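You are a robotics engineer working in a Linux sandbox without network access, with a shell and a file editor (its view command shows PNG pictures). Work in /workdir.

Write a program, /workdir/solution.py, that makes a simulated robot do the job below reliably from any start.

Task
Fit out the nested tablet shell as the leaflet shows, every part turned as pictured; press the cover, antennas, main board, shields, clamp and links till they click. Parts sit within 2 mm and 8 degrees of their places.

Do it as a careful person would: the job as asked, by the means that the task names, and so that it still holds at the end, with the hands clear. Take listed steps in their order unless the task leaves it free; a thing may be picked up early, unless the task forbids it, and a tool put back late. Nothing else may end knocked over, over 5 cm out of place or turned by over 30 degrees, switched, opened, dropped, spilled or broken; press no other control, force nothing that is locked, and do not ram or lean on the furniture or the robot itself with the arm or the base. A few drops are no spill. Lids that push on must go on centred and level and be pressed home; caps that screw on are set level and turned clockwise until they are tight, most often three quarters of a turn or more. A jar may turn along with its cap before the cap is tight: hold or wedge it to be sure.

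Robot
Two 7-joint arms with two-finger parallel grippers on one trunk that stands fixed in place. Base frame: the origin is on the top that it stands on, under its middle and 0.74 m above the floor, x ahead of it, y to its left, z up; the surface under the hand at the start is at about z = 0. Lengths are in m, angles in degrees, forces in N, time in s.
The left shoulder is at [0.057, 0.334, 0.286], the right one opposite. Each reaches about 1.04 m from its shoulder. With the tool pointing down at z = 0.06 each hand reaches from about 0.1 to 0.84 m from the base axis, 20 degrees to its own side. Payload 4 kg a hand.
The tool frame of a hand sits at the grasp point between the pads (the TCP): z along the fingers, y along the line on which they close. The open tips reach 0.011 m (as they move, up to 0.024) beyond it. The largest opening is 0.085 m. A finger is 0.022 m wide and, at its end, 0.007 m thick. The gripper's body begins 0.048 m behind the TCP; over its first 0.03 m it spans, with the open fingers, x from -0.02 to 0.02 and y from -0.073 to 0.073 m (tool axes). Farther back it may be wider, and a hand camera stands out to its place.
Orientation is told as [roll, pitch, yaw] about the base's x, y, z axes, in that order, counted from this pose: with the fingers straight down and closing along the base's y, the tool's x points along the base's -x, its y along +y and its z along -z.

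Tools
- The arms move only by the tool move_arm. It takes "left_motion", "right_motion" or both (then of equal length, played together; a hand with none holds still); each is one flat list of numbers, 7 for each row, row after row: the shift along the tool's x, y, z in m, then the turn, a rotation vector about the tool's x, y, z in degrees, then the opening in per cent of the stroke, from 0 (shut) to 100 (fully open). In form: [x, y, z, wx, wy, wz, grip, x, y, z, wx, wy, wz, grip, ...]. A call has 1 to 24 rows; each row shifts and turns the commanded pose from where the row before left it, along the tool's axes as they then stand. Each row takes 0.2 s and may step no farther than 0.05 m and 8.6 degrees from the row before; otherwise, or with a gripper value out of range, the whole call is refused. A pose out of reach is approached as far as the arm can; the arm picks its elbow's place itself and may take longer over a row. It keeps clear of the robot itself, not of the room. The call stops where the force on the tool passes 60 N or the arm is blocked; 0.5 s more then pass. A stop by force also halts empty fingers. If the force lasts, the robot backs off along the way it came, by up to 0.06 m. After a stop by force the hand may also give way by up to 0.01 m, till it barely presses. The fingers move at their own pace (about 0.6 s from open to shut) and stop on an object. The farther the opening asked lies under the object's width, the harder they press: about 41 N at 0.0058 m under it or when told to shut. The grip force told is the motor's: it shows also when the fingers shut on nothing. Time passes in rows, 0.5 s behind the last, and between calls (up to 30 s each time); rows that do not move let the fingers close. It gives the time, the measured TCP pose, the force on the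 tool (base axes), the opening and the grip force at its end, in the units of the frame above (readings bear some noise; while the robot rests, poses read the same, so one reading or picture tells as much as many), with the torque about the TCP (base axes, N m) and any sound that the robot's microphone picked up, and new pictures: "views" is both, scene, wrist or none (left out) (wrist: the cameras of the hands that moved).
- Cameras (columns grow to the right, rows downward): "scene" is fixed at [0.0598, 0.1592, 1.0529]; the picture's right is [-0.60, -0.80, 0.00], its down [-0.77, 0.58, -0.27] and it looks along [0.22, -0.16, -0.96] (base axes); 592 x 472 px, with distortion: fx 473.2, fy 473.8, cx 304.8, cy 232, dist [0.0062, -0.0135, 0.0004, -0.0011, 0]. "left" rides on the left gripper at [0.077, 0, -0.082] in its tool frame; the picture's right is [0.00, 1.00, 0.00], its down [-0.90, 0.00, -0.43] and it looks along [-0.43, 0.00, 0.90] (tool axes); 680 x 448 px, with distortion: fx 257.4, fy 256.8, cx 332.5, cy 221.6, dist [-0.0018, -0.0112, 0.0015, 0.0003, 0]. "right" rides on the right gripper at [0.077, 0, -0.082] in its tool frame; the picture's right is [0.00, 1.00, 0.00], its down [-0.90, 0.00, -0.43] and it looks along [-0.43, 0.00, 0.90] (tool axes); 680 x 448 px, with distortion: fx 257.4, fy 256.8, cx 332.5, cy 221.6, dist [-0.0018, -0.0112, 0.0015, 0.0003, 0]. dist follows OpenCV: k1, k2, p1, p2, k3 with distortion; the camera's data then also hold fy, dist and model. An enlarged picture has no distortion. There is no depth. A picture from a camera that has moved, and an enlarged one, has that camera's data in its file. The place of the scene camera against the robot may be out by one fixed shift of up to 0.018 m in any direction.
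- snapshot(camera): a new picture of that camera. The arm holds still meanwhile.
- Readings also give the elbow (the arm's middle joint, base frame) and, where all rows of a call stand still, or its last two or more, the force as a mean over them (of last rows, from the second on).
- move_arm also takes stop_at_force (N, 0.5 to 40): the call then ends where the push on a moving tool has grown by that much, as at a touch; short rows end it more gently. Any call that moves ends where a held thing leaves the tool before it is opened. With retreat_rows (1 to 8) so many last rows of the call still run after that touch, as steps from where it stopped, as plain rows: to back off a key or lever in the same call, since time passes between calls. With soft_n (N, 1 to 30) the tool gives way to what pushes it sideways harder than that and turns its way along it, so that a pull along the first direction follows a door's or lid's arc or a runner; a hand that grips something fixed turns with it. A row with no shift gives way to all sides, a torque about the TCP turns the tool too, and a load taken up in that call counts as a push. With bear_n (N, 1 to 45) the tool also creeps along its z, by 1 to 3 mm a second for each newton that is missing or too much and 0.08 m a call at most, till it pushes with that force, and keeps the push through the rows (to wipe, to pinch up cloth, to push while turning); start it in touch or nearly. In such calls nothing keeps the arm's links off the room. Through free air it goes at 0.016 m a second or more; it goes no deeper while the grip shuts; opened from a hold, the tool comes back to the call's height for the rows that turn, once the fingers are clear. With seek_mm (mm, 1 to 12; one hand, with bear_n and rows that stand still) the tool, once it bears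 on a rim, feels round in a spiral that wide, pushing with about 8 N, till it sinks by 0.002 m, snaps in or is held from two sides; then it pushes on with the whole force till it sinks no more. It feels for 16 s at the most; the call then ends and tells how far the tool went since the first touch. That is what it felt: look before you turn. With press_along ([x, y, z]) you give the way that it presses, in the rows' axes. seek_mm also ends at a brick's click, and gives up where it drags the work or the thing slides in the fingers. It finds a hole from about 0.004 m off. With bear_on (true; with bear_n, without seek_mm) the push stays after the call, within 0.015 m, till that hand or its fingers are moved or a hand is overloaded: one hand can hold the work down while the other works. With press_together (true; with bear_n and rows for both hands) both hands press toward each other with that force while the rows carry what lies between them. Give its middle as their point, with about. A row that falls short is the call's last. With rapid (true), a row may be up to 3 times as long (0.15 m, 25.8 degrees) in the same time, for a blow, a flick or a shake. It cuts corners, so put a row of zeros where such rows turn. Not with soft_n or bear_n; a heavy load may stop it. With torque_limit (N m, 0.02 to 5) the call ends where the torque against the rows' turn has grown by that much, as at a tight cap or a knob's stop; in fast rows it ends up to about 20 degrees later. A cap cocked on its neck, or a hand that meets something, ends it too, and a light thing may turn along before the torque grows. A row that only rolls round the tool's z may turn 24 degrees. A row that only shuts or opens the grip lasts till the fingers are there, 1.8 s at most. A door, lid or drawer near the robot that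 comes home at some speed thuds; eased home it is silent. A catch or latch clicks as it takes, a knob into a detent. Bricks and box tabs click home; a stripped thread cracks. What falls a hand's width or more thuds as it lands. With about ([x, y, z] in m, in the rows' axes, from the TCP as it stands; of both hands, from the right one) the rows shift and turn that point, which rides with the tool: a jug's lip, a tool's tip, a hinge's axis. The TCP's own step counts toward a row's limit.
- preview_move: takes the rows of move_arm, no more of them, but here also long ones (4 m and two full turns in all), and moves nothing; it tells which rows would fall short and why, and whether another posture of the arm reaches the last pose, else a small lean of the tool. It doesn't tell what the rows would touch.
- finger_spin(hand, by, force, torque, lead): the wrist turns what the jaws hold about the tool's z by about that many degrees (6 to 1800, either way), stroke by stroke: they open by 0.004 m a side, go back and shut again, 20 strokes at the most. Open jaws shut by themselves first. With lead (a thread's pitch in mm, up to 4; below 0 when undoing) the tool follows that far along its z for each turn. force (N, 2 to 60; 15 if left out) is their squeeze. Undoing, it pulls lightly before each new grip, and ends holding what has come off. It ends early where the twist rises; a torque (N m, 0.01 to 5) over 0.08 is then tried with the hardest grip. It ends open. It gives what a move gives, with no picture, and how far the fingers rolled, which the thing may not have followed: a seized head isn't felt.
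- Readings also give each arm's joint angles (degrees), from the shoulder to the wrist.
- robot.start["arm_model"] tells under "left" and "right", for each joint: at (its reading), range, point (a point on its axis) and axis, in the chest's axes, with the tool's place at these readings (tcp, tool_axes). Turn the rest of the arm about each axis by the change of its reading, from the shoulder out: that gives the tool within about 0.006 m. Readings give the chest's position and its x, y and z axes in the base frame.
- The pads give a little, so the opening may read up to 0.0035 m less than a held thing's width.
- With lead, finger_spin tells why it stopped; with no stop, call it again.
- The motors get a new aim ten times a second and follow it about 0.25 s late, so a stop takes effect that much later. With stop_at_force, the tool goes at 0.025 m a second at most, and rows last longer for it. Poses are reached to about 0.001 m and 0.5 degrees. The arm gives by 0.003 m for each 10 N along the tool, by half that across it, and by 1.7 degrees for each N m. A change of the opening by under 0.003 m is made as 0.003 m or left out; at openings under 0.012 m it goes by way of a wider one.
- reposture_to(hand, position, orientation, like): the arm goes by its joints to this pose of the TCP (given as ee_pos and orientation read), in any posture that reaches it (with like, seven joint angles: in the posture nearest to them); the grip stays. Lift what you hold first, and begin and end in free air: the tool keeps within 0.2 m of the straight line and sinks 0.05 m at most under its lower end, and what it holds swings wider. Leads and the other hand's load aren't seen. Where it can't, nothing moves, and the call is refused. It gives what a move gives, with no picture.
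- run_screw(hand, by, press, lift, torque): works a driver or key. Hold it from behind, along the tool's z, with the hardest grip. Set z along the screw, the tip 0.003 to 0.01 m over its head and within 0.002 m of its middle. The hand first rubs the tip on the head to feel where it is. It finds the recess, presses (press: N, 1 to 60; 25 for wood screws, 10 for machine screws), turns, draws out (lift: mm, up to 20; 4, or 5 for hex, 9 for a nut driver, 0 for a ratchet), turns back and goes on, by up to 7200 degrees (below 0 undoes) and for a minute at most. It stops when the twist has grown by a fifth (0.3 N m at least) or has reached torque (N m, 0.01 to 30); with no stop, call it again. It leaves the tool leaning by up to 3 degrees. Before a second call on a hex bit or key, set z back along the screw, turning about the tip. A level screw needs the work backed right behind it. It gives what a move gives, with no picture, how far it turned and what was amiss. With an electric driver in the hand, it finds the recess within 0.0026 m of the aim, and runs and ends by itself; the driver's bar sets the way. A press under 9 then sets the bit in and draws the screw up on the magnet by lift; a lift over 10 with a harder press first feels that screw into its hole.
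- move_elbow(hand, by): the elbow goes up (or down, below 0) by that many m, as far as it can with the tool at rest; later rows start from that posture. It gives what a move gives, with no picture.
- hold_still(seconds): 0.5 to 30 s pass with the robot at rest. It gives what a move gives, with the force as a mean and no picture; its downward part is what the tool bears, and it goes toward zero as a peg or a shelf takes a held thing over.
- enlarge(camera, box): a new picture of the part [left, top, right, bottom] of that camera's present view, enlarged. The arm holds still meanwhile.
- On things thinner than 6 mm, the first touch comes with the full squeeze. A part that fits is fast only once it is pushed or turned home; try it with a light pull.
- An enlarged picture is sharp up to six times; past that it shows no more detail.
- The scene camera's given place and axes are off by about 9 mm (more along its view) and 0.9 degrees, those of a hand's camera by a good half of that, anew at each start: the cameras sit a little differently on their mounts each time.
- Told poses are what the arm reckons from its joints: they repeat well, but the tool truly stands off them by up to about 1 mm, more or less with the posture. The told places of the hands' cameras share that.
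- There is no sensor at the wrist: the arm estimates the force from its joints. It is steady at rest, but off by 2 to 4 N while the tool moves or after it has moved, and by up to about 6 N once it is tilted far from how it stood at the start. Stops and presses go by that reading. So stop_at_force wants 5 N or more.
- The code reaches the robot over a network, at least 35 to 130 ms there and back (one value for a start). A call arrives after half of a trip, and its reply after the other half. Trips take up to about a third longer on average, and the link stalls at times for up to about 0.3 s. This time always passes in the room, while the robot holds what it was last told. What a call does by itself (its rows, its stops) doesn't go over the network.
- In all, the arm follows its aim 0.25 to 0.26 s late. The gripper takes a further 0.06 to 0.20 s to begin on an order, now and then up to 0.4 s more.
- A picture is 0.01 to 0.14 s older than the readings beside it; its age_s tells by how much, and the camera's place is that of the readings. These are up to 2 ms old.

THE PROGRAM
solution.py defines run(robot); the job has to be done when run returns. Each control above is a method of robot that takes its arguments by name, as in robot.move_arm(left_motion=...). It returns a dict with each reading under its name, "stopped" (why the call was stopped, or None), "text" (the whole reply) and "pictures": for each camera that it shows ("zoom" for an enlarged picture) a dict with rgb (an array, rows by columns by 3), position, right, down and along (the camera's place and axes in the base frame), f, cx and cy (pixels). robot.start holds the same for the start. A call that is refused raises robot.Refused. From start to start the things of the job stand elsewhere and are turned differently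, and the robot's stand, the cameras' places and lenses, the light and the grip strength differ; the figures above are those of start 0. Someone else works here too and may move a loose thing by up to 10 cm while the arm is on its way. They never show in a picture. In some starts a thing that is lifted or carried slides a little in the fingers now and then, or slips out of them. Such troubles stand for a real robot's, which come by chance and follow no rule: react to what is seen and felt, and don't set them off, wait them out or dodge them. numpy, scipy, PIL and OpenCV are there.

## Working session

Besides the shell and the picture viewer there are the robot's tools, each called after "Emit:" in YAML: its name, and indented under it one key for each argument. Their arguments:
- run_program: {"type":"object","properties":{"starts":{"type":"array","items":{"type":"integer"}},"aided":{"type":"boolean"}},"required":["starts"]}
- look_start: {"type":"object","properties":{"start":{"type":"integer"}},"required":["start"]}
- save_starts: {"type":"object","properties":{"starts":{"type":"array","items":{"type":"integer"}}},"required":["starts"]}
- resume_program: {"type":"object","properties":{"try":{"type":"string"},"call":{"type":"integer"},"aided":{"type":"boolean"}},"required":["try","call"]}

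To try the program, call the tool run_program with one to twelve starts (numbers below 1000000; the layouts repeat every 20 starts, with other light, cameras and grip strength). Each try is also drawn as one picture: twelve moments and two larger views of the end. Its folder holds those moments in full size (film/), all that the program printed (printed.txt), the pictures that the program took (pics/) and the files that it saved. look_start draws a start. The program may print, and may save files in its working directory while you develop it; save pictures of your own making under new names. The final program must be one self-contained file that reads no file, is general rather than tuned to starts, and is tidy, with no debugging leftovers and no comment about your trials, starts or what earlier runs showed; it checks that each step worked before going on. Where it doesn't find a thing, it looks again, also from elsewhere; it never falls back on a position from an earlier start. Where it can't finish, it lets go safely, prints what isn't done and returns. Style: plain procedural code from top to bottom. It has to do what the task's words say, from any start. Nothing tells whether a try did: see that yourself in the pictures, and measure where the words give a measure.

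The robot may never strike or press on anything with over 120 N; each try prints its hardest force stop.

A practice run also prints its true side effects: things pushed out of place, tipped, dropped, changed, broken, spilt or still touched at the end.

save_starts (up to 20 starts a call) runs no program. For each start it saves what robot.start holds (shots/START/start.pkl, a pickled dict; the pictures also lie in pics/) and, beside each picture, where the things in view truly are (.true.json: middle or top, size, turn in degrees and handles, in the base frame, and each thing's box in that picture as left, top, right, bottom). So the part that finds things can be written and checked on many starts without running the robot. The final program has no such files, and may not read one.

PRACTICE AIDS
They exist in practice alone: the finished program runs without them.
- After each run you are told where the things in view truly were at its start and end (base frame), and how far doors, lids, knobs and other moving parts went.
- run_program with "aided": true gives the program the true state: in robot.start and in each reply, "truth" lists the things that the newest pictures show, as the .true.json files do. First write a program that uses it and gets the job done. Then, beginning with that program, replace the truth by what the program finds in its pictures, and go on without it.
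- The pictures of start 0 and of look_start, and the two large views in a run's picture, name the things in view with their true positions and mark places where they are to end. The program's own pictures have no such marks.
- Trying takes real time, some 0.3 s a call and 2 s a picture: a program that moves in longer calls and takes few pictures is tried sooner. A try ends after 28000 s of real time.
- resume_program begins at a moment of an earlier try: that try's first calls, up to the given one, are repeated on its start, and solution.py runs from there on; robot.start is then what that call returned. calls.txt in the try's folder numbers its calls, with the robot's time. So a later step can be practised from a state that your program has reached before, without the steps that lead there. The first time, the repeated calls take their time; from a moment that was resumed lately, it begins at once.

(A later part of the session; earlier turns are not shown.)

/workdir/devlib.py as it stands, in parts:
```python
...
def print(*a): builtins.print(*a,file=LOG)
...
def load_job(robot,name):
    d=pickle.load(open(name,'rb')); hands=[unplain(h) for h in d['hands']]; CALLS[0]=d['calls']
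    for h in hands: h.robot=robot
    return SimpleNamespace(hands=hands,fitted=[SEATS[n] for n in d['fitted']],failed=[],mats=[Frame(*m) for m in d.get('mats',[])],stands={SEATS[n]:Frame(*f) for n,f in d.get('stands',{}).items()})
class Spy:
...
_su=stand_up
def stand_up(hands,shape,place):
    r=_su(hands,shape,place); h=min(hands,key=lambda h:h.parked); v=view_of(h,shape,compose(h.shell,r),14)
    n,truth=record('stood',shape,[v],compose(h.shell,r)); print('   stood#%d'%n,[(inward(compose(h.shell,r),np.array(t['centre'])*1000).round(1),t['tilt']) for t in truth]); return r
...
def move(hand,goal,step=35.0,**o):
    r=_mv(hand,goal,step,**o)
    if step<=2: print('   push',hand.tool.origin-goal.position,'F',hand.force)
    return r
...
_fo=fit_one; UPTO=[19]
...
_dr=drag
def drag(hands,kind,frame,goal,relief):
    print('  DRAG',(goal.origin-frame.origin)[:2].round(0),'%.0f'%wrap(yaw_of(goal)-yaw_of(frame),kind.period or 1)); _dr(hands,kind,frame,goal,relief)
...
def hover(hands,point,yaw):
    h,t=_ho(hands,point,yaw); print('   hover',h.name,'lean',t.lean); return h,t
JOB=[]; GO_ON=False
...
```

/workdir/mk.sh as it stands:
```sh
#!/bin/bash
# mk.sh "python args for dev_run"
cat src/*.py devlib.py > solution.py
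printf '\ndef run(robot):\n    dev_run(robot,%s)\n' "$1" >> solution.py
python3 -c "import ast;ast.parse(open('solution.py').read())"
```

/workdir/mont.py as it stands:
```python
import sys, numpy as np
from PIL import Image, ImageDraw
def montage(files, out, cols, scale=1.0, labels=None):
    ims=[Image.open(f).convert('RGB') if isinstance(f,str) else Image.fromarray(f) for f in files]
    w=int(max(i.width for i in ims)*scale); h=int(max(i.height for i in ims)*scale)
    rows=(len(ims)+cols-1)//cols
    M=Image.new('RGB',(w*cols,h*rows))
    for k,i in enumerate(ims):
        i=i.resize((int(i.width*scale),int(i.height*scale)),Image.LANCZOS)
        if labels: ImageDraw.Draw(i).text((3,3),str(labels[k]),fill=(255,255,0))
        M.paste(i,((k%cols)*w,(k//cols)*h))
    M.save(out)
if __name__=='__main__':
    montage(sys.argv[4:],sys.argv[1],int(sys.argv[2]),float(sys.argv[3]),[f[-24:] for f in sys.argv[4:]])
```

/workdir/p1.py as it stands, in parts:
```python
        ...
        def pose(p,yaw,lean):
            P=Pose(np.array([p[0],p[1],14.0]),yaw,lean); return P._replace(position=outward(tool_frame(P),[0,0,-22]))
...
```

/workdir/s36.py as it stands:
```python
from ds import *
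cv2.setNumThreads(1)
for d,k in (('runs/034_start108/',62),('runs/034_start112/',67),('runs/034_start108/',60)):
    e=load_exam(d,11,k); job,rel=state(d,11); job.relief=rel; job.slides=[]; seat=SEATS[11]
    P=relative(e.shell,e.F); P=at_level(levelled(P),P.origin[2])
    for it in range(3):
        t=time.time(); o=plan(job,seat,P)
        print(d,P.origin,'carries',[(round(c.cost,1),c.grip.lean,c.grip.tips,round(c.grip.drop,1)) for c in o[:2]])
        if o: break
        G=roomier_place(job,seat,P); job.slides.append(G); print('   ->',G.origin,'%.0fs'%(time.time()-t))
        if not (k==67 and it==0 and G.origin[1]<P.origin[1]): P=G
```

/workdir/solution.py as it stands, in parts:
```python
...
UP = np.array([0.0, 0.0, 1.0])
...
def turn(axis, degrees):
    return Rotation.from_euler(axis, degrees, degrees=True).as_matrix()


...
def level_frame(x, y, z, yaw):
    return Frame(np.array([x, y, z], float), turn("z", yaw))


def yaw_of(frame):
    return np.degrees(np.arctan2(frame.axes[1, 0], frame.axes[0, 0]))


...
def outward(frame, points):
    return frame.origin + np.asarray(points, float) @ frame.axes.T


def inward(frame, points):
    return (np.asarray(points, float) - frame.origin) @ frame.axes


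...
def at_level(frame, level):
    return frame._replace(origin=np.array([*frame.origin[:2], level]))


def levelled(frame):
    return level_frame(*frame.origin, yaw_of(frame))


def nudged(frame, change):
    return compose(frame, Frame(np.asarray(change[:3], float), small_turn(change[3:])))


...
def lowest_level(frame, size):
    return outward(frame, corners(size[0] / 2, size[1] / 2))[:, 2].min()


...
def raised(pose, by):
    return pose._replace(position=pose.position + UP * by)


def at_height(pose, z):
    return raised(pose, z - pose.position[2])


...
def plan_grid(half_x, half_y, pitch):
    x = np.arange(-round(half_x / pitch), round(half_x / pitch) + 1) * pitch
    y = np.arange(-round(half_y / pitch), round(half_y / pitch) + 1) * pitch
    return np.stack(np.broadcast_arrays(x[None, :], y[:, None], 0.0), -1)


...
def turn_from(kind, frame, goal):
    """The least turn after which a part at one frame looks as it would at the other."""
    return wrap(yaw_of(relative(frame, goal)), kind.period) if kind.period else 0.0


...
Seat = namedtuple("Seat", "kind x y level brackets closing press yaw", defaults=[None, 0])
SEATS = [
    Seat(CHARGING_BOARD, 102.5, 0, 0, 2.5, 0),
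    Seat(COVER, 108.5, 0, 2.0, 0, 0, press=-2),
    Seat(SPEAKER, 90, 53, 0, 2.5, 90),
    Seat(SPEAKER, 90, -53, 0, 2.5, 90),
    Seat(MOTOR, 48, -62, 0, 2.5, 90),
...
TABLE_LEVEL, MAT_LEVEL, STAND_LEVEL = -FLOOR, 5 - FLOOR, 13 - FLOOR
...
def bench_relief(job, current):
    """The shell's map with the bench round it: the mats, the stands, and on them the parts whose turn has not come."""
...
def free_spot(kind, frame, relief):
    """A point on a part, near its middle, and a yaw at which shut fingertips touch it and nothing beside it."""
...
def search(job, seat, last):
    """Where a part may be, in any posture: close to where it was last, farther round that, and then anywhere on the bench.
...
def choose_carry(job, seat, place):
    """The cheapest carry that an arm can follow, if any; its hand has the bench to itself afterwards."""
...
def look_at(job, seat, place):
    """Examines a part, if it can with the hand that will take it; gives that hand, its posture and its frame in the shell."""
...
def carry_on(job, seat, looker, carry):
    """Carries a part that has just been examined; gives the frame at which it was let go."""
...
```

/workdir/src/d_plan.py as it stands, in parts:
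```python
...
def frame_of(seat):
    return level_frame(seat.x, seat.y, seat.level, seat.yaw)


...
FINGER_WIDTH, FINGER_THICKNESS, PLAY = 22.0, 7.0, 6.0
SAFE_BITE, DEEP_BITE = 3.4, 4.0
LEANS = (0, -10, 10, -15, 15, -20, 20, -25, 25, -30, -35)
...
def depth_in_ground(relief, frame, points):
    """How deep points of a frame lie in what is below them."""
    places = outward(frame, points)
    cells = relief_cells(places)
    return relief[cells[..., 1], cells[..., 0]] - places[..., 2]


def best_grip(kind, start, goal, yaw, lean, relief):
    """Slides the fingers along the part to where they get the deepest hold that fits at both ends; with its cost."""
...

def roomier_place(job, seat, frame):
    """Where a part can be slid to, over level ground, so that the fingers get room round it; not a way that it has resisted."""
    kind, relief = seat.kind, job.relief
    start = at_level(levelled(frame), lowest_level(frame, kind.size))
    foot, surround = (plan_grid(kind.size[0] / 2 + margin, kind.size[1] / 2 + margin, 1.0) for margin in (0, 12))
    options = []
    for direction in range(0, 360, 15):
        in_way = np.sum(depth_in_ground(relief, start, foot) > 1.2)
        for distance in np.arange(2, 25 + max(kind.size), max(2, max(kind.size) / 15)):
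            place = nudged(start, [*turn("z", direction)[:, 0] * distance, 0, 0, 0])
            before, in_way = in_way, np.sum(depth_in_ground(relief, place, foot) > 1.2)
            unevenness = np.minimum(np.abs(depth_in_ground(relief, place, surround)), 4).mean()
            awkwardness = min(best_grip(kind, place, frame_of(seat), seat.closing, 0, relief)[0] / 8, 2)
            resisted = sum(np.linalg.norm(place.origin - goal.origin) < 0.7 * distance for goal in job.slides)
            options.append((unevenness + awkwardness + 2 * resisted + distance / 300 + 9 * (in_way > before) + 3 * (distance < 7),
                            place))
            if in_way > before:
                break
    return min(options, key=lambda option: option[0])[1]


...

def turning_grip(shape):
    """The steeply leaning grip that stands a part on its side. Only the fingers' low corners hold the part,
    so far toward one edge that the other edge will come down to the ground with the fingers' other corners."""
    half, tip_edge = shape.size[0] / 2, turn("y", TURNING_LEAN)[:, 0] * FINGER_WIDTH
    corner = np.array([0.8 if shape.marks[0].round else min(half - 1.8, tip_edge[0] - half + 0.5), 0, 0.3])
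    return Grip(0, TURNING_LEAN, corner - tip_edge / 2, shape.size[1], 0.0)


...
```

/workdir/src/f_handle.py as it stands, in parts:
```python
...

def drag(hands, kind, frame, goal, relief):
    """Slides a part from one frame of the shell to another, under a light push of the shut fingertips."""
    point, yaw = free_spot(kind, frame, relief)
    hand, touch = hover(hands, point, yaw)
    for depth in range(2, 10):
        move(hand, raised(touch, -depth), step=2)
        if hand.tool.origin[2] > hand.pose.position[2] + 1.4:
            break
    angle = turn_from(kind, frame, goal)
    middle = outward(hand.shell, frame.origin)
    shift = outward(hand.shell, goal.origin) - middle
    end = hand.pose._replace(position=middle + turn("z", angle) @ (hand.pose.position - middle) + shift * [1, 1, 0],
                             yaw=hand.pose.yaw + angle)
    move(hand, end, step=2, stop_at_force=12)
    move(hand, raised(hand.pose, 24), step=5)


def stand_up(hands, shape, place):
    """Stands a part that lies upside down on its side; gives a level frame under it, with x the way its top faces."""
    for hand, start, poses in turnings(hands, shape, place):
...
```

View /workdir/runs/038_start119/film.png

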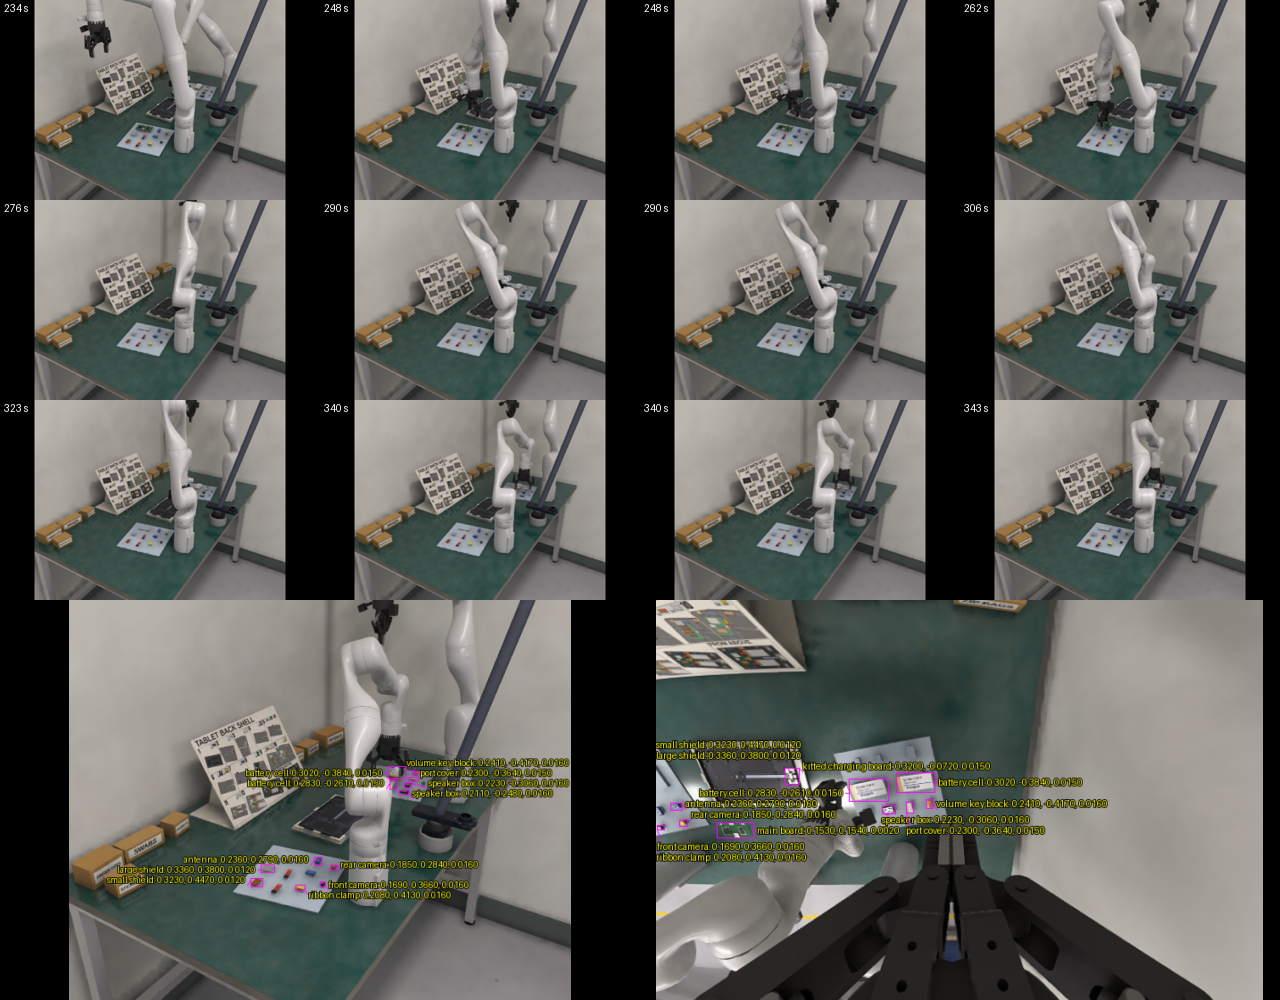

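```bash
cd /workdir && cat > exp/dragtab.py <<'E'
def run(robot):
    robot=Spy(robot); job=load_job(robot,'/workdir/runs/034_start119/j01.pkl'); JOB[:]=[job]
    for n,x in ((11,-40),(3,60)):
      seat=SEATS[n]; kind=seat.kind; job.relief=bench_relief(job,seat); job.failed=[]
      place=job.stands[seat]
      def look():
        try: hand,_,p=look_at(job,seat,place); return hand,p
        except Missing:
            for g in search(job,seat,place.origin):
                try: hand,_,p=look_at(job,seat,g); return hand,p
                except Missing: pass
      try:
        hand,place=look()
        for ts in [Seat(kind,x,y,TABLE_LEVEL,0,90,yaw=yaw) for y in (-128,120) for yaw in (90,0)]:
            if carry:=choose_carry(job,ts,place): break
        place=carry_on(job,ts,hand,carry)
        hand,place=look()
        for dx,dy,dep in ((12,0,1.4),(12,0,4),(12,0,0.6)):
            point,yaw=free_spot(kind,place,job.relief); hand,touch=hover(job.hands,point,yaw)
            for depth in range(2,10):
                move(hand,raised(touch,-depth),step=2)
                if hand.tool.origin[2]>hand.pose.position[2]+dep: break
            for k in range(3): move(hand,hand.pose._replace(position=hand.pose.position+hand.shell.axes@[dx/3,dy/3,0]),step=2)
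            move(hand,raised(hand.pose,24),step=5); print('DRAGGED',dx,dy,dep); hand,place=look()
      except Exception: print(traceback.format_exc())
E
cat src/*.py devlib.py exp/dragtab.py > solution.py
```

```text
(no output)
```

Emit:
resume_program:
  try: "034_start119"
  call: 153

```text
start 119: the program ran to its end; ended at 542 s after 246 calls; force stops 0; side effects: none; picture: runs/039_start119/film.png
truly, at the start (base frame, m): kitted charging board middle [0.378, -0.379, 0.015], turned 100.0 degrees; volume key block middle [0.241, -0.417, 0.016], turned 6.0 degrees; rear camera middle [0.185, 0.284, 0.016], turned -73.0 degrees; front camera middle [0.169, 0.366, 0.016], turned -87.0 degrees; battery cell middle [0.283, -0.261, 0.015], turned -78.0 degrees; speaker box middle [0.211, -0.248, 0.016], turned -77.0 degrees; battery cell middle [0.302, -0.384, 0.015], turned -82.0 degrees; speaker box middle [0.223, -0.306, 0.016], turned 12.0 degrees; port cover middle [0.23, -0.364, 0.015], turned -83.0 degrees; ribbon clamp middle [0.208, 0.413, 0.016], turned -83.0 degrees; main board middle [0.321, 0.3, 0.015], turned -77.0 degrees; large shield middle [0.336, 0.38, 0.012], turned 11.0 degrees; small shield middle [0.323, 0.447, 0.012], turned -82.0 degrees; antenna middle [0.236, 0.279, 0.016], turned -76.0 degrees; battery link middle [0.273, 0.373, 0.014], turned -75.0 degrees; antenna middle [0.223, 0.34, 0.016], turned 9.0 degrees
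truly, at the end (base frame, m): kitted charging board middle [0.32, -0.072, 0.015], turned 90.0 degrees; volume key block middle [0.241, -0.417, 0.016], turned 6.0 degrees; rear camera middle [0.185, 0.284, 0.016], turned -73.0 degrees; front camera middle [0.169, 0.366, 0.016], turned -87.0 degrees; battery cell middle [0.283, -0.261, 0.015], turned -78.0 degrees; speaker box middle [0.211, -0.248, 0.016], turned -77.0 degrees; battery cell middle [0.302, -0.384, 0.015], turned -82.0 degrees; speaker box middle [0.192, -0.03, 0.003], turned 0.0 degrees; port cover middle [0.23, -0.364, 0.015], turned -83.0 degrees; ribbon clamp middle [0.208, 0.413, 0.016], turned -83.0 degrees; main board middle [0.154, 0.153, 0.002], turned 2.0 degrees; large shield middle [0.336, 0.38, 0.012], turned 11.0 degrees; small shield middle [0.323, 0.447, 0.012], turned -82.0 degrees; antenna middle [0.236, 0.279, 0.016], turned -76.0 degrees; battery link middle [0.273, 0.373, 0.014], turned -75.0 degrees; antenna middle [0.223, 0.34, 0.016], turned 9.0 degrees
```

```bash
cd /workdir && grep -v "nudged\|calib\|conf\|open\|hold\|shell" runs/039_start119/log.txt | cut -c1-130 | head -90
```

```text
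   exam#0 l sup 0.96/1  [-269.6    2.1] z 13.0 yaw 13 tilt 0.0 moved 0.9
  carry left grip 270 0 [-0.  -0.  -1.2] drop 1.5 d 271
   push [ 0.2  -0.17  0.01] F [ 0.1  2.3 -0.8]
  REST [ -40.  -128.   -13.5] 90
   push [ 0.63 -0.38  1.3 ] F [0.7 3.  1.4]
   exam#3 l sup 0.95/1  [ -40.4 -126.5] z 0.0 yaw 90 tilt 0.0 moved 1.5
   hover left lean 0
   push [-0.25  0.36 -0.3 ] F [-0.3  1.9 -0.4]
   push [-0.35  0.56 -0.3 ] F [ 0.5  2.  -0.6]
   push [-0.35  0.36 -0.3 ] F [ 0.6  1.8 -0.2]
   push [-0.35  0.36  0.7 ] F [0.4 2.4 2.6]
   push [-0.35  0.36  1.7 ] F [0.3 2.7 5.9]
   push [-0.46  1.06  1.9 ] F [0.  6.7 7.9]
   push [-0.68  3.36  1.9 ] F [-0.3  8.6  7.9]
   push [-0.49  2.96  1.8 ] F [0.1 7.8 7.3]
DRAGGED 12 0 1.4
   exam#4 l sup 0.11/59 NONE [ -24.5 -117.7] z 29.6 yaw 89 tilt 1.5 moved 18.1
   over#0 left at -40 -127 z 114
   over#1 right at -110 -197 z 133
   over#2 right at 30 -197 z 133
   over#3 right at 30 -57 z 133
   over#4 right at -110 -57 z 133
   exam#5 r sup 0.89/1  [-123.3 -166.6] z 0.0 yaw 92 tilt 0.0 moved 0.2
   hover right lean 0
   push [ 0.38 -0.12  2.7 ] F [ 0.9 -1.8  4.6]
   push [ 0.38 -0.12  3.6 ] F [ 1.1 -2.5  7.2]
   push [ 0.48 -0.02  4.6 ] F [ 0.9 -3.2  9.3]
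   push [0.38 3.58 4.6 ] F [1.7 3.4 6.9]
   push [0.08 3.68 4.6 ] F [0.7 3.6 6.6]
   push [-0.02  4.08  4.7 ] F [-0.1  3.7  5.7]
DRAGGED 12 0 4
   exam#6 r sup 0.89/1  [-123.  -166.8] z 0.0 yaw 92 tilt 0.0 moved 0.4
   hover right lean 0
   push [0.03 0.43 2.6 ] F [ 0.7 -2.7  7.9]
   push [-0.07  3.33  2.6 ] F [1.3 2.5 6.2]
   push [-0.08  3.63  2.6 ] F [0.5 1.8 6.3]
   push [-0.18  3.43  2.6 ] F [-0.4  1.6  5.2]
DRAGGED 12 0 0.6
   exam#7 r sup 0.90/1  [-122.9 -166.7] z 0.0 yaw 92 tilt 0.0 moved 0.2
   exam#8 l sup 1.00/1  [336.3 -97.6] z 13.0 yaw 102 tilt 0.0 moved 0.4
  carry left grip 90 0 [0.  0.  1.2] drop 0.0 d 665
   push [0.56 0.1  0.38] F [ 0.1  2.8 -0.4]
  REST [  60.  -128.   -13.5] 90
   push [-0.3  -0.44  0.5 ] F [0.1 2.2 0.6]
   exam#11 l sup 1.00/1  [  60.  -128.5] z 0.0 yaw 90 tilt 0.0 moved 0.5
   hover left lean 0
   push [-0.2 -0.2  1.5] F [1.1 2.8 2.2]
   push [-0.62  1.5   1.4 ] F [0.6 5.6 4. ]
   push [-0.23  1.4   1.7 ] F [0.3 5.2 3.6]
   push [0.05 1.1  1.4 ] F [0.7 5.6 3.6]
DRAGGED 12 0 1.4
   exam#12 l sup 1.00/1  [  60.  -128.4] z 0.0 yaw 90 tilt 0.0 moved 0.0
   hover left lean 0
   push [ 0.26 -0.59  1.4 ] F [0.7 2.1 0.6]
   push [ 0.26 -0.59  2.3 ] F [0.5 2.8 3.2]
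   push [ 0.26 -0.59  3.3 ] F [0.4 3.4 5.6]
   push [ 0.26 -0.59  4.3 ] F [0.1 4.  7.9]
   push [0.24 3.01 4.3 ] F [0.6 8.  9.2]
   push [0.12 3.01 4.3 ] F [-1.1  7.9 10. ]
   push [0.61 3.01 4.2 ] F [-0.6  7.5 10.2]
DRAGGED 12 0 4
   exam#13 l sup 1.00/1  [  60.2 -128.4] z 0.0 yaw 90 tilt 0.0 moved 0.2
   hover left lean 0
   push [-0.22 -0.25  1.2 ] F [0.2 2.  1.3]
   push [-0.23  0.65  1.4 ] F [0.6 4.3 3.4]
   push [-0.25  0.65  1.3 ] F [0.6 4.6 2.6]
   push [0.13 0.75 1.3 ] F [1.6 5.2 2.8]
DRAGGED 12 0 0.6
   exam#14 l sup 0.99/1  [  60.3 -128.4] z 0.0 yaw 90 tilt 0.0 moved 0.1
```

```bash
cd /workdir && python3 - <<'E'
s=open('src/d_plan.py').read()
old=s[s.index('def roomier_place'):s.index('def turning_grip')]
new='''def on_table(kind, frame):
    return lowest_level(frame, kind.size) < TABLE_LEVEL + 2


def spot_on_top(kind, frame, relief):
    """A level frame on a part, near its middle, at which shut fingertips touch it and nothing beside it."""
    options = []
    for offset, yaw in product(plan_grid(6, 6, 2.0).reshape(-1, 3), yaw_of(frame) + np.array([0, 90, 45, 135])):
        spot = level_frame(*outward(frame, offset + UP * kind.size[2]), yaw)
        options.append((np.linalg.norm(offset) + 10 * max(depth_in_ground(relief, spot, SHUT_TIPS).max() + 1, 0), spot))
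    return min(options, key=lambda option: option[0])[1]


def spot_behind(kind, frame, goal, relief):
    """The level frame on the ground from which shut fingertips push a part to a goal, if they have room there."""
    x, y, _ = goal.origin - frame.origin
    way = level_frame(*frame.origin, np.degrees(np.arctan2(y, x)))
    top = inward(way, outward(frame, plan_grid(kind.size[0] / 2, kind.size[1] / 2, 1.0) + UP * kind.marks[0].top))
    back, _, height = min(top[np.abs(top[..., 1]) < FINGER_WIDTH / 2 + 1], key=lambda point: point[0])
    spot = nudged(way, [back - FINGER_THICKNESS - 2.5, 0, 0, 0, 0, 90])
    ground = depth_in_ground(relief, spot, SHUT_TIPS).max()
    return nudged(spot, [0, 0, ground, 0, 0, 0]) if ground < height - 0.5 else None


def roomier_place(job, seat, frame):
    """Where a part can be slid to, over level ground, so that the fingers get room round it; not a way that it has resisted."""
    kind, relief = seat.kind, job.relief
    start = at_level(levelled(frame), lowest_level(frame, kind.size))
    foot, surround = (plan_grid(kind.size[0] / 2 + margin, kind.size[1] / 2 + margin, 1.0) for margin in (0, 12))
    options = []
    for direction in range(0, 360, 15):
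        in_way = np.sum(depth_in_ground(relief, start, foot) > 1.2)
        for distance in np.arange(2, 25 + max(kind.size), max(2, max(kind.size) / 15)):
            place = nudged(start, [*turn("z", direction)[:, 0] * distance, 0, 0, 0])
            before, in_way = in_way, np.sum(depth_in_ground(relief, place, foot) > 1.2)
            cost = np.minimum(np.abs(depth_in_ground(relief, place, surround)), 4).mean() + distance / 300
            cost += min(best_grip(kind, place, frame_of(seat), seat.closing, 0, relief)[0] / 8, 2)
            cost += 2 * sum(np.linalg.norm(place.origin - goal.origin) < 0.7 * distance for goal in job.slides)
            cost += 4 * (on_table(kind, frame) and not spot_behind(kind, frame, place, relief))
            options.append((cost + 9 * (in_way > before) + 3 * (distance < 7), place))
            if in_way > before:
                break
    return min(options, key=lambda option: option[0])[1]


'''
s=s.replace(old,new)
s=s.replace('''SAFE_BITE, DEEP_BITE''','''SHUT_TIPS = plan_grid(FINGER_WIDTH / 2 + 1, FINGER_THICKNESS + 1, 1.0)
SAFE_BITE, DEEP_BITE''',1)
open('src/d_plan.py','w').write(s)
s=open('src/f_handle.py').read()
old=s[s.index('def drag('):s.index('def stand_up')]
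new='''def drag(hands, kind, frame, goal, relief):
    """Slides a part from one frame of the shell to another with the shut fingertips: under a light push on its top
    or, on the table, which holds it faster than they do, from behind."""
    behind = on_table(kind, frame) and spot_behind(kind, frame, goal, relief)
    spot = behind or spot_on_top(kind, frame, relief)
    hand, touch = hover(hands, spot.origin, yaw_of(spot))
    for depth in range(1, 10):
        move(hand, raised(touch, -depth), step=2)
        if hand.tool.origin[2] > hand.pose.position[2] + (0.7 if behind else 1.4):
            break
    middle, angle = outward(hand.shell, frame.origin), turn_from(kind, frame, goal)
    shift = (outward(hand.shell, goal.origin) - middle) * [1, 1, 0]
    shift *= 1 + 4 / np.linalg.norm(shift) if behind else 1
    end = middle + turn("z", angle) @ (hand.pose.position - middle) + shift
    move(hand, hand.pose._replace(position=end, yaw=hand.pose.yaw + angle), step=2, stop_at_force=12)
    move(hand, raised(hand.pose, 24), step=5)


'''
s=s.replace(old,new)
open('src/f_handle.py','w').write(s)
E
python3 s36.py; grep -n "free_spot" src/*.py
cat > exp/dragtab.py <<'E'
def run(robot):
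    global TRIES
    TRIES=10
    robot=Spy(robot); job=load_job(robot,'/workdir/runs/034_start119/j01.pkl'); JOB[:]=[job]
    for n,spots,nxt in ((11,[(-40,-128,90)],(-40,-114)),(15,[(40,-130,0)],(40,-111)),(4,[(60,-110,0)],(60,-95))):
      seat=SEATS[n]; kind=seat.kind; job.relief=bench_relief(job,seat); job.failed=[]
      place=job.stands[seat]
      def look():
        try: hand,_,p=look_at(job,seat,place); return hand,p
        except Missing:
            for g in search(job,seat,place.origin):
                try: hand,_,p=look_at(job,seat,g); return hand,p
                except Missing: pass
      try:
        hand,place=look()
        for ts in [Seat(kind,x,y,TABLE_LEVEL,0,cl,yaw=yaw) for x,y,yaw in spots for cl in (seat.closing,)]:
            if carry:=choose_carry(job,ts,place): break
        place=carry_on(job,ts,hand,carry)
        hand,place=look()
        for k in range(3):
            goal=place._replace(origin=np.array([*nxt,TABLE_LEVEL]))
            if np.linalg.norm(goal.origin-place.origin)<5: break
            drag(job.hands,kind,place,goal,job.relief); place=goal; hand,place=look()
        print('=====',n,'now fit'); _fo(job,seat,place)
      except Exception: print(traceback.format_exc())
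E
cat src/*.py devlib.py exp/dragtab.py > solution.py
```

```text
runs/034_start108/ [-180.15   33.28   -8.91] carries []
   -> [-170.91   57.01   -8.91] 1s
runs/034_start108/ [-170.91   57.01   -8.91] carries [(np.float64(7.1), 0, array([0.  , 0.  , 0.71]), np.float64(0.6)), (np.float64(7.2), 0, array([0.  , 0.  , 0.71]), np.float64(0.6))]
runs/034_start112/ [-165.13   19.95  -13.57] carries []
   -> [-171.32  -87.47  -13.57] 1s
runs/034_start112/ [-165.13   19.95  -13.57] carries []
   -> [-168.62  -40.62  -13.57] 1s
runs/034_start112/ [-168.62  -40.62  -13.57] carries []
   -> [-170.09  -66.04  -13.57] 1s
runs/034_start108/ [-229.43   41.06   -0.68] carries [(np.float64(1.6), 0, array([ 0. ,  0. , -1.2]), np.float64(2.5)), (np.float64(1.7), 0, array([-0. , -0. , -1.2]), np.float64(2.5))]
```

Emit:
resume_program:
  try: "034_start119"
  call: 153

```text
start 119: the program ran to its end; ended at 1080 s after 622 calls; force stops 0; side effects: none; picture: runs/040_start119/film.png
truly, at the start (base frame, m): kitted charging board middle [0.378, -0.379, 0.015], turned 100.0 degrees; volume key block middle [0.241, -0.417, 0.016], turned 6.0 degrees; rear camera middle [0.185, 0.284, 0.016], turned -73.0 degrees; front camera middle [0.169, 0.366, 0.016], turned -87.0 degrees; battery cell middle [0.283, -0.261, 0.015], turned -78.0 degrees; speaker box middle [0.211, -0.248, 0.016], turned -77.0 degrees; battery cell middle [0.302, -0.384, 0.015], turned -82.0 degrees; speaker box middle [0.223, -0.306, 0.016], turned 12.0 degrees; port cover middle [0.23, -0.364, 0.015], turned -83.0 degrees; ribbon clamp middle [0.208, 0.413, 0.016], turned -83.0 degrees; main board middle [0.321, 0.3, 0.015], turned -77.0 degrees; large shield middle [0.336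, 0.38, 0.012], turned 11.0 degrees; small shield middle [0.323, 0.447, 0.012], turned -82.0 degrees; antenna middle [0.236, 0.279, 0.016], turned -76.0 degrees; battery link middle [0.273, 0.373, 0.014], turned -75.0 degrees; antenna middle [0.223, 0.34, 0.016], turned 9.0 degrees
truly, at the end (base frame, m): kitted charging board middle [0.32, -0.072, 0.015], turned 90.0 degrees; vibration motor middle [0.258, -0.018, 0.016], turned -104.0 degrees; headphone jack middle [0.181, -0.348, 0.016], turned -168.0 degrees; volume key block middle [0.241, -0.417, 0.016], turned 6.0 degrees; rear camera middle [0.185, 0.284, 0.016], turned -73.0 degrees; front camera middle [0.169, 0.366, 0.016], turned -87.0 degrees; battery cell middle [0.283, -0.261, 0.015], turned -78.0 degrees; speaker box middle [0.211, -0.248, 0.016], turned -77.0 degrees; battery cell middle [0.351, 0.011, 0.016], turned -90.0 degrees; speaker box middle [0.223, -0.306, 0.016], turned 12.0 degrees; port cover middle [0.23, -0.364, 0.015], turned -83.0 degrees; ribbon clamp middle [0.208, 0.413, 0.016], turned -83.0 degrees; main board middle [0.206, -0.029, 0.002], turned 0.0 degrees; large shield middle [0.336, 0.38, 0.012], turned 11.0 degrees; small shield middle [0.323, 0.447, 0.012], turned -82.0 degrees; antenna middle [0.236, 0.279, 0.016], turned -76.0 degrees
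```

```bash
cd /workdir && grep -v "nudged\|calib\|conf\|open\|hold\|shell\|push\|over#" runs/040_start119/log.txt | cut -c1-130 | head -90
```

```text
   exam#0 l sup 0.96/1  [-269.7    2.2] z 13.0 yaw 13 tilt 0.0 moved 1.0
  carry left grip 270 0 [-0.  -0.  -1.2] drop 1.5 d 271
  REST [ -40.  -128.   -13.5] 90
   exam#3 l sup 0.96/1  [ -40.2 -127.3] z 0.0 yaw 90 tilt 0.0 moved 0.7
  DRAG [ 0. 13.] 0
   hover left lean 0
   exam#4 l sup 0.14/59 NONE [ -35.6 -109.2] z 21.5 yaw -90 tilt 40.2 moved 6.6
   exam#5 r sup 0.91/1  [-123.1 -167.8] z 0.0 yaw 92 tilt 0.0 moved 0.2
  DRAG [83. 54.] 0
   hover right lean -20
   exam#6 r sup 0.84/60  [ -41.  -114.2] z 0.0 yaw 90 tilt 0.0 moved 1.0
===== 11 now fit
   exam#7 r sup 0.85/62  [ -41.1 -114.2] z 0.0 yaw 90 tilt 0.0 moved 0.1
  DRAG [-96.   1.] 0
   hover right lean 0
   ## 289 move_arm t=463 ["stopped in row 10 (right hand): the force on the tool changed by as much as was asked; the commanded po
   exam#8 r sup 0.00/59 NONE [-137.9 -103.5] z 4.9 yaw -91 tilt 4.0 moved 10.1
the main board is not there; looking elsewhere
   exam#9 r sup 0.81/62  [ -48.  -114.5] z 0.0 yaw 90 tilt 0.0 moved 5.9
  DRAG [ 8. -0.] 0
   hover right lean 0
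   exam#10 r sup 0.91/1  [ -42.1 -114.6] z 0.0 yaw 90 tilt 0.0 moved 2.0
  DRAG [ 8. -0.] 0
   hover right lean 0
   exam#11 r sup 0.93/1  [ -36.7 -114.7] z 0.0 yaw 90 tilt 0.0 moved 2.5
  DRAG [14. -0.] 0
   hover right lean 0
   exam#12 r sup 0.96/1  [ -26.9 -114.7] z 0.0 yaw 90 tilt 0.0 moved 3.9
  DRAG [14. -0.] 0
   hover right lean 0
   exam#13 r sup 0.97/1  [ -15.6 -114.6] z 0.0 yaw 90 tilt 0.0 moved 2.4
  DRAG [14. -0.] 0
   hover right lean 0
   exam#14 r sup 0.97/1  [  -5.9 -115.1] z 0.0 yaw 90 tilt 0.0 moved 4.0
  DRAG [14. -0.] 0
   hover right lean 0
   exam#15 r sup 0.97/2  [  -0.1 -114.8] z 0.0 yaw 90 tilt 0.0 moved 8.0
  DRAG [31. -0.] 0
   hover right lean 0
   exam#16 r sup 0.96/2  [  23.7 -115.3] z 0.0 yaw 90 tilt 0.0 moved 7.6
  DRAG [-8.  0.] 0
   hover right lean 0
Traceback (most recent call last):
  File "solution.py", line 1957, in run
    print('=====',n,'now fit'); _fo(job,seat,place)
                                ~~~^^^^^^^^^^^^^^^^
  File "solution.py", line 1683, in fit_one
    raise Trouble(f"the {seat.kind.name} could not be fitted")
<run_path>.Trouble: the main board could not be fitted

   exam#17 r sup 0.96/1  [414.3 -17.8] z 13.0 yaw 8 tilt 0.0 moved 1.6
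  carry right grip 0 0 [0.  0.  0.3] drop 0.0 d 255
  REST [  40.  -130.   -13.5] 0
   exam#20 r sup 0.94/1  [  39.9 -130.4] z 3.8 yaw -0 tilt 2.2 moved 0.4
  DRAG [ 0. 19.] 0
   hover right lean 0
   exam#21 r sup 0.83/64  [  38.9 -111. ] z 4.1 yaw -0 tilt 2.7 moved 1.1
===== 15 now fit
   exam#22 r sup 0.81/63  [  39.1 -110.9] z 4.3 yaw -0 tilt 2.9 moved 0.3
  DRAG [110.  -0.] 0
   hover right lean 0
   ## 515 move_arm t=798 ["stopped in row 19 (right hand): the force on the tool changed by as much as was asked; the commanded po
   exam#23 r sup 0.27/59 NONE [ 135.6 -113.6] z 2.2 yaw 0 tilt 3.1 moved 13.7
the battery cell is not there; looking elsewhere
   exam#24 r sup 0.96/1  [ 122.6 -113.9] z 2.2 yaw 0 tilt 2.6 moved 0.5
   exam#25 l sup 0.93/1  [ 122.7 -114. ] z 2.4 yaw 0 tilt 2.6 moved 0.2
  carry left grip 180 0 [22.5 -0.   0.6] drop 2.2 d 488
   exam#28 l sup 0.90/1  [19.4 31.6] z 13.0 yaw 0 tilt 0.0 moved 0.7
  INSEAT [-0.38  0.49 -0.32] 0.0 tilt 0.1
   hover left lean 0
  HOME
   exam#29 l sup 0.93/1  [ 314.7 -149.9] z 13.0 yaw 90 tilt 0.0 moved 0.8
  carry left grip 270 -10 [-0.   -8.    2.41] drop 0.0 d 618
  REST [  60.  -110.   -13.5] 0
   exam#32 l sup 0.99/1  [  60.7 -109.5] z 1.9 yaw 0 tilt 0.0 moved 0.8
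  DRAG [-1. 15.] 0
   hover left lean 0
   ## 649 move_arm t=954 ["stopped in row 9 (left hand): the force on the tool changed by as much as was asked; the commanded pose
   exam#33 l sup 0.93/2  [  60.3 -101.8] z 0.0 yaw 90 tilt 0.0 moved 6.8
  DRAG [-0.  7.] 0
   hover left lean 0
   exam#34 l sup 0.92/2  [  60.7 -102.6] z 0.0 yaw 90 tilt 0.0 moved 7.6
  DRAG [-1.  8.] 0
   hover left lean 0
   exam#35 l sup 0.93/2  [  59.  -102.7] z 0.0 yaw 90 tilt 0.0 moved 7.8
===== 4 now fit
   exam#36 l sup 0.95/1  [  58.9 -102.9] z 0.0 yaw 90 tilt 0.0 moved 0.2
  carry left grip 270 0 [0. 0. 1.] drop 0.0 d 400
  REST [19. 31.  4.] 0
   exam#39 l sup 0.85/1  [17.7 31.6] z 18.2 yaw 0 tilt 0.0 moved 1.5
```

```bash
cd /workdir && grep -v "nudged\|calib\|conf\|open\|hold\|shell\|over#" runs/040_start119/log.txt | cut -c1-130 | sed -n '14,62p'; python3 mont.py v/t.png 1 0.8 runs/040_start119/rec007.jpg runs/040_start119/rec009.jpg
```

```text
  DRAG [83. 54.] 0
   hover right lean -20
   push [-0.56 -0.08  1.46] F [-2.2 -0.4  2.6]
   push [ 1.13 -1.34  1.46] F [-1.8  3.   2.2]
   exam#6 r sup 0.84/60  [ -41.  -114.2] z 0.0 yaw 90 tilt 0.0 moved 1.0
===== 11 now fit
   exam#7 r sup 0.85/62  [ -41.1 -114.2] z 0.0 yaw 90 tilt 0.0 moved 0.1
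  DRAG [-96.   1.] 0
   hover right lean 0
   push [0.07 0.37 1.4 ] F [ 0.6 -1.2  3.2]
   ## 289 move_arm t=463 ["stopped in row 10 (right hand): the force on the tool changed by as much as was asked; the commanded po
   push [ -0.5  -85.49   2.4 ] F [ 0.7 -1.1  6. ]
   exam#8 r sup 0.00/59 NONE [-137.9 -103.5] z 4.9 yaw -91 tilt 4.0 moved 10.1
the main board is not there; looking elsewhere
   exam#9 r sup 0.81/62  [ -48.  -114.5] z 0.0 yaw 90 tilt 0.0 moved 5.9
  DRAG [ 8. -0.] 0
   hover right lean 0
   push [ 0.35 -0.49  1.4 ] F [ 0.1 -2.6  4.3]
   push [-0.28  2.47  2.5 ] F [-0.1  1.9  5.3]
   exam#10 r sup 0.91/1  [ -42.1 -114.6] z 0.0 yaw 90 tilt 0.0 moved 2.0
  DRAG [ 8. -0.] 0
   hover right lean 0
   push [ 0.34 -0.42  1.4 ] F [ 1.  -2.6  2.8]
   push [-0.38  2.65  2.2 ] F [-0.9  2.3  4.6]
   exam#11 r sup 0.93/1  [ -36.7 -114.7] z 0.0 yaw 90 tilt 0.0 moved 2.5
  DRAG [14. -0.] 0
   hover right lean 0
   push [-0.26  0.02  1.4 ] F [ 1.7 -2.2  3.6]
   push [-0.21  2.06  2.6 ] F [0.9 2.8 3.7]
   exam#12 r sup 0.96/1  [ -26.9 -114.7] z 0.0 yaw 90 tilt 0.0 moved 3.9
  DRAG [14. -0.] 0
   hover right lean 0
   push [ 0.36 -0.23  1.4 ] F [ 0.1 -2.8  3.3]
   push [-0.11  2.4   2.5 ] F [0.1 4.1 5.8]
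   exam#13 r sup 0.97/1  [ -15.6 -114.6] z 0.0 yaw 90 tilt 0.0 moved 2.4
  DRAG [14. -0.] 0
   hover right lean 0
   push [ 0.01 -0.04  1.4 ] F [-1.5 -3.   4.4]
   push [-0.32  2.09  2.6 ] F [0.6 0.6 5.2]
   exam#14 r sup 0.97/1  [  -5.9 -115.1] z 0.0 yaw 90 tilt 0.0 moved 4.0
  DRAG [14. -0.] 0
   hover right lean 0
   push [-0.01  0.41  1.6 ] F [-0.2 -1.3  4.2]
   push [0.31 2.44 2.7 ] F [-1.   1.8  5.8]
   exam#15 r sup 0.97/2  [  -0.1 -114.8] z 0.0 yaw 90 tilt 0.0 moved 8.0
  DRAG [31. -0.] 0
   hover right lean 0
   push [ 0.42 -0.3   1.3 ] F [ 0.8 -2.9  5.7]
   push [0.14 2.83 2.7 ] F [-0.5  2.8  6. ]
```

View /workdir/v/t.png

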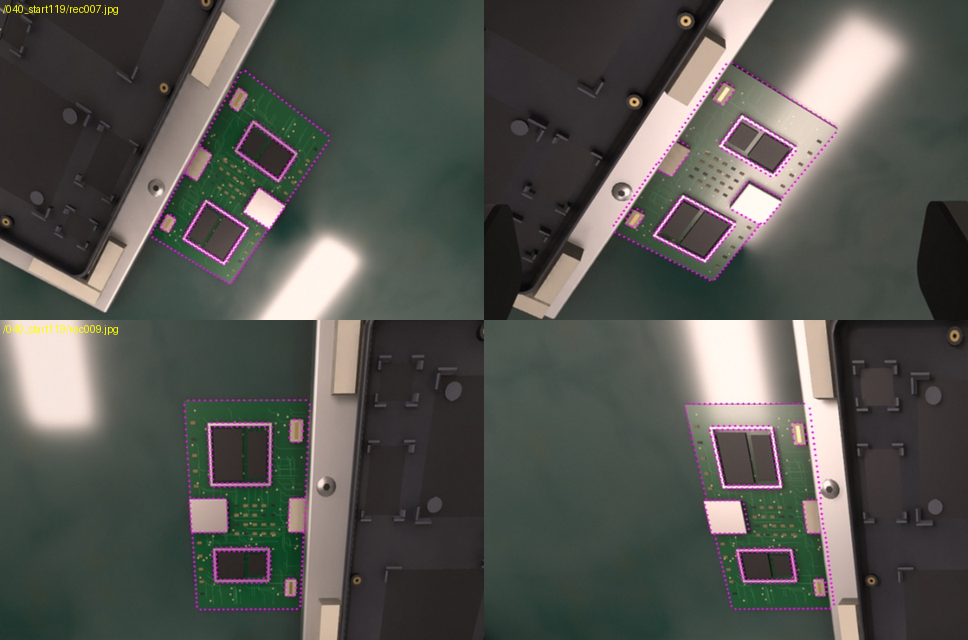

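```bash
cd /workdir && python3 - <<'E'
s=open('src/d_plan.py').read()
s=s.replace('''np.abs(top[..., 1]) < FINGER_WIDTH / 2 + 1], key=lambda point: point[0])
    spot = nudged(way, [back - FINGER_THICKNESS - 2.5, 0, 0, 0, 0, 90])''','''np.abs(top[..., 1]) < FINGER_THICKNESS + 1], key=lambda point: point[0])
    spot = nudged(way, [back - FINGER_WIDTH / 2 - 2.5, 0, 0, 0, 0, 0])''')
open('src/d_plan.py','w').write(s)
s=open('src/f_handle.py').read()
old=s[s.index('    for depth in range(1, 10):'):s.index('def stand_up')]
new='''    for depth in range(2, 10):
        move(hand, raised(touch, -depth), step=2)
        if hand.tool.origin[2] > hand.pose.position[2] + 1.4:
            break
    middle, angle = outward(hand.shell, frame.origin), turn_from(kind, frame, goal)
    shift = (outward(hand.shell, goal.origin) - middle) * [1, 1, 0]
    if behind:
        move(hand, at_height(hand.pose, hand.tool.origin[2] - 0.2))
        shift *= 1 + 3 / np.linalg.norm(shift)
    end = middle + turn("z", angle) @ (hand.pose.position - middle) + shift
    move(hand, hand.pose._replace(position=end, yaw=hand.pose.yaw + angle), step=2, stop_at_force=12)
    move(hand, raised(hand.pose, 24), step=5)


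'''
s=s.replace(old,new)
open('src/f_handle.py','w').write(s)
s=open('exp/dragtab.py').read()
s=s.replace("((11,[(-40,-128,90)],(-40,-114)),(15,[(40,-130,0)],(40,-111)),(4,[(60,-110,0)],(60,-95)))","((11,[(-40,-128,90)],(-40,-114)),(15,[(40,-130,0)],(40,-111)),(4,[(60,-110,0)],(60,-95)))")
open('exp/dragtab.py','w').write(s)
E
cat src/*.py devlib.py exp/dragtab.py > solution.py
```

```text
(no output)
```

Emit:
resume_program:
  try: "034_start119"
  call: 153

```text
start 119: the program ran to its end; ended at 953 s after 545 calls; force stops 0; side effects: none; picture: runs/041_start119/film.png
truly, at the start (base frame, m): kitted charging board middle [0.378, -0.379, 0.015], turned 100.0 degrees; volume key block middle [0.241, -0.417, 0.016], turned 6.0 degrees; rear camera middle [0.185, 0.284, 0.016], turned -73.0 degrees; front camera middle [0.169, 0.366, 0.016], turned -87.0 degrees; battery cell middle [0.283, -0.261, 0.015], turned -78.0 degrees; speaker box middle [0.211, -0.248, 0.016], turned -77.0 degrees; battery cell middle [0.302, -0.384, 0.015], turned -82.0 degrees; speaker box middle [0.223, -0.306, 0.016], turned 12.0 degrees; port cover middle [0.23, -0.364, 0.015], turned -83.0 degrees; ribbon clamp middle [0.208, 0.413, 0.016], turned -83.0 degrees; main board middle [0.321, 0.3, 0.015], turned -77.0 degrees; large shield middle [0.336, 0.38, 0.012], turned 11.0 degrees; small shield middle [0.323, 0.447, 0.012], turned -82.0 degrees; antenna middle [0.236, 0.279, 0.016], turned -76.0 degrees; battery link middle [0.273, 0.373, 0.014], turned -75.0 degrees; antenna middle [0.223, 0.34, 0.016], turned 9.0 degrees
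truly, at the end (base frame, m): kitted charging board middle [0.32, -0.072, 0.015], turned 90.0 degrees; vibration motor middle [0.258, -0.018, 0.016], turned -103.0 degrees; volume key block middle [0.241, -0.417, 0.016], turned 6.0 degrees; rear camera middle [0.185, 0.284, 0.016], turned -73.0 degrees; front camera middle [0.169, 0.366, 0.016], turned -87.0 degrees; battery cell middle [0.283, -0.261, 0.015], turned -78.0 degrees; speaker box middle [0.211, -0.248, 0.016], turned -77.0 degrees; battery cell middle [0.351, 0.011, 0.016], turned -90.0 degrees; speaker box middle [0.223, -0.306, 0.016], turned 12.0 degrees; port cover middle [0.23, -0.364, 0.015], turned -83.0 degrees; ribbon clamp middle [0.208, 0.413, 0.016], turned -83.0 degrees; main board middle [0.32, 0.103, 0.017], turned -90.0 degrees; large shield middle [0.336, 0.38, 0.012], turned 11.0 degrees; small shield middle [0.323, 0.447, 0.012], turned -82.0 degrees; antenna middle [0.236, 0.279, 0.016], turned -76.0 degrees; battery link middle [0.273, 0.373, 0.014], turned -75.0 degrees
```

```bash
cd /workdir && grep -v "nudged\|calib\|conf\|open\|hold\|shell\|push\|over#" runs/041_start119/log.txt | cut -c1-110 | head -90
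```

```text
   exam#0 l sup 0.96/1  [-269.5    2. ] z 13.0 yaw 13 tilt 0.0 moved 0.9
  carry left grip 270 0 [-0.  -0.  -1.2] drop 1.5 d 271
  REST [ -40.  -128.   -13.5] 90
   exam#3 l sup 0.96/1  [ -40.6 -127.1] z 0.0 yaw 90 tilt 0.0 moved 1.1
  DRAG [ 1. 13.] 0
   hover left lean 0
   exam#4 l sup 0.02/59 NONE [ -32.1 -107.9] z -13.4 yaw 89 tilt 23.9 moved 10.0
   elbow reposture_to left [-0.8, 15.0, 30.8, 58.1, -8.0, 108.7, 28.3] -> [-18.6, 14.3, 3.5, 57.8, -0.7, 107.9
   exam#5 r sup 0.91/1  [-123.1 -167.1] z 0.0 yaw 89 tilt 0.0 moved 0.5
  DRAG [83. 53.] 0
   hover right lean 0
   exam#6 r sup 0.18/59 NONE [ -40.7 -102.9] z -4.8 yaw -98 tilt 38.6 moved 11.2
   exam#7 r sup 0.90/1  [ -63.  -123.8] z 0.0 yaw 80 tilt 0.0 moved 0.4
  DRAG [23. 10.] 0
   hover right lean 0
   exam#8 r sup 0.80/63  [ -38.7 -114.3] z 0.0 yaw 90 tilt 0.0 moved 1.3
===== 11 now fit
   exam#9 r sup 0.82/64  [ -38.6 -114.3] z 0.0 yaw 90 tilt 0.0 moved 0.1
  DRAG [-96.  -0.] 0
   hover right lean 0
   exam#10 r sup 0.85/1  [-136.1 -114.6] z 0.0 yaw 90 tilt 0.0 moved 1.7
  carry right grip 270 0 [0.  9.  0.3] drop 1.0 d 533
   exam#13 r sup 0.97/1  [-73.4  -0.1] z 16.0 yaw -0 tilt 0.0 moved 0.4
  INSEAT [-0.28 -0.16  0.93] -0.1 tilt 0.1
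   hover right lean 0
   ## 380 move_arm t=590 ['heard: snap']
  HOME
   exam#14 r sup 0.85/1  [414.4 -17.6] z 13.0 yaw 8 tilt 0.0 moved 1.9
  carry right grip 0 0 [0.  0.  0.3] drop 0.0 d 255
  REST [  40.  -130.   -13.5] 0
   exam#17 r sup 0.89/1  [  40.  -130.4] z 0.0 yaw 0 tilt 0.0 moved 0.4
  DRAG [-0. 19.] 0
   hover right lean 0
   exam#18 r sup 0.88/1  [  40.  -112.4] z 0.0 yaw -0 tilt 0.0 moved 1.4
===== 15 now fit
   exam#19 r sup 0.87/1  [  40.1 -112.7] z 0.0 yaw -0 tilt 0.0 moved 0.3
  DRAG [110.  -0.] 0
   hover right lean 0
   exam#20 r sup 0.92/1  [ 152.4 -112.5] z 0.0 yaw -0 tilt 0.0 moved 2.3
  carry right grip 0 0 [0.  0.  0.3] drop 0.0 d 264
   exam#23 r sup 0.95/1  [19.3 30.9] z 13.0 yaw -0 tilt 0.0 moved 0.3
  INSEAT [-0.21  0.04 -0.48] -0.2 tilt 0.0
   hover right lean 0
  HOME
   exam#24 l sup 0.93/1  [ 314.8 -150.1] z 13.0 yaw 90 tilt 0.0 moved 0.6
  carry left grip 270 -10 [-0.   -8.    2.41] drop 0.0 d 618
  REST [  60.  -110.   -13.5] 0
   exam#27 l sup 0.99/1  [  60.5 -109.6] z 0.0 yaw 0 tilt 0.0 moved 0.6
  DRAG [-0. 15.] 0
   hover left lean 0
   exam#28 l sup 0.92/1  [ 59.2 -96.8] z 0.0 yaw 0 tilt 0.0 moved 2.0
===== 4 now fit
   exam#29 l sup 0.92/1  [ 59.1 -96.8] z 0.0 yaw 0 tilt 0.0 moved 0.1
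  carry left grip 270 0 [-0.  -3.5  1. ] drop 0.0 d 402
   exam#31 l sup 0.96/1  [ 59.1 -96.5] z 0.0 yaw 90 tilt 0.0 moved 0.4
  carry left grip 90 0 [-0. -4.  1.] drop 0.0 d 401
  REST [19. 31.  4.] 0
   exam#34 l sup 0.94/1  [19.4 31.6] z 18.2 yaw 0 tilt 0.0 moved 0.7
  carry left grip 90 0 [0.  4.  1.6] drop 1.2 d 445
   exam#37 l sup 0.99/1  [ 47.9 -62.1] z 13.0 yaw 0 tilt 0.0 moved 0.1
  INSEAT [-0.58  0.15 -0.77] -0.0 tilt 0.1
   hover left lean 0
  HOME
```

```bash
cd /workdir && ./mk.sh "'034_start119/j01.pkl',19,tries=8,go_on=True,norecheck=True,flip=(4,5,6,8,9,14,17)"
```

```text
(no output)
```

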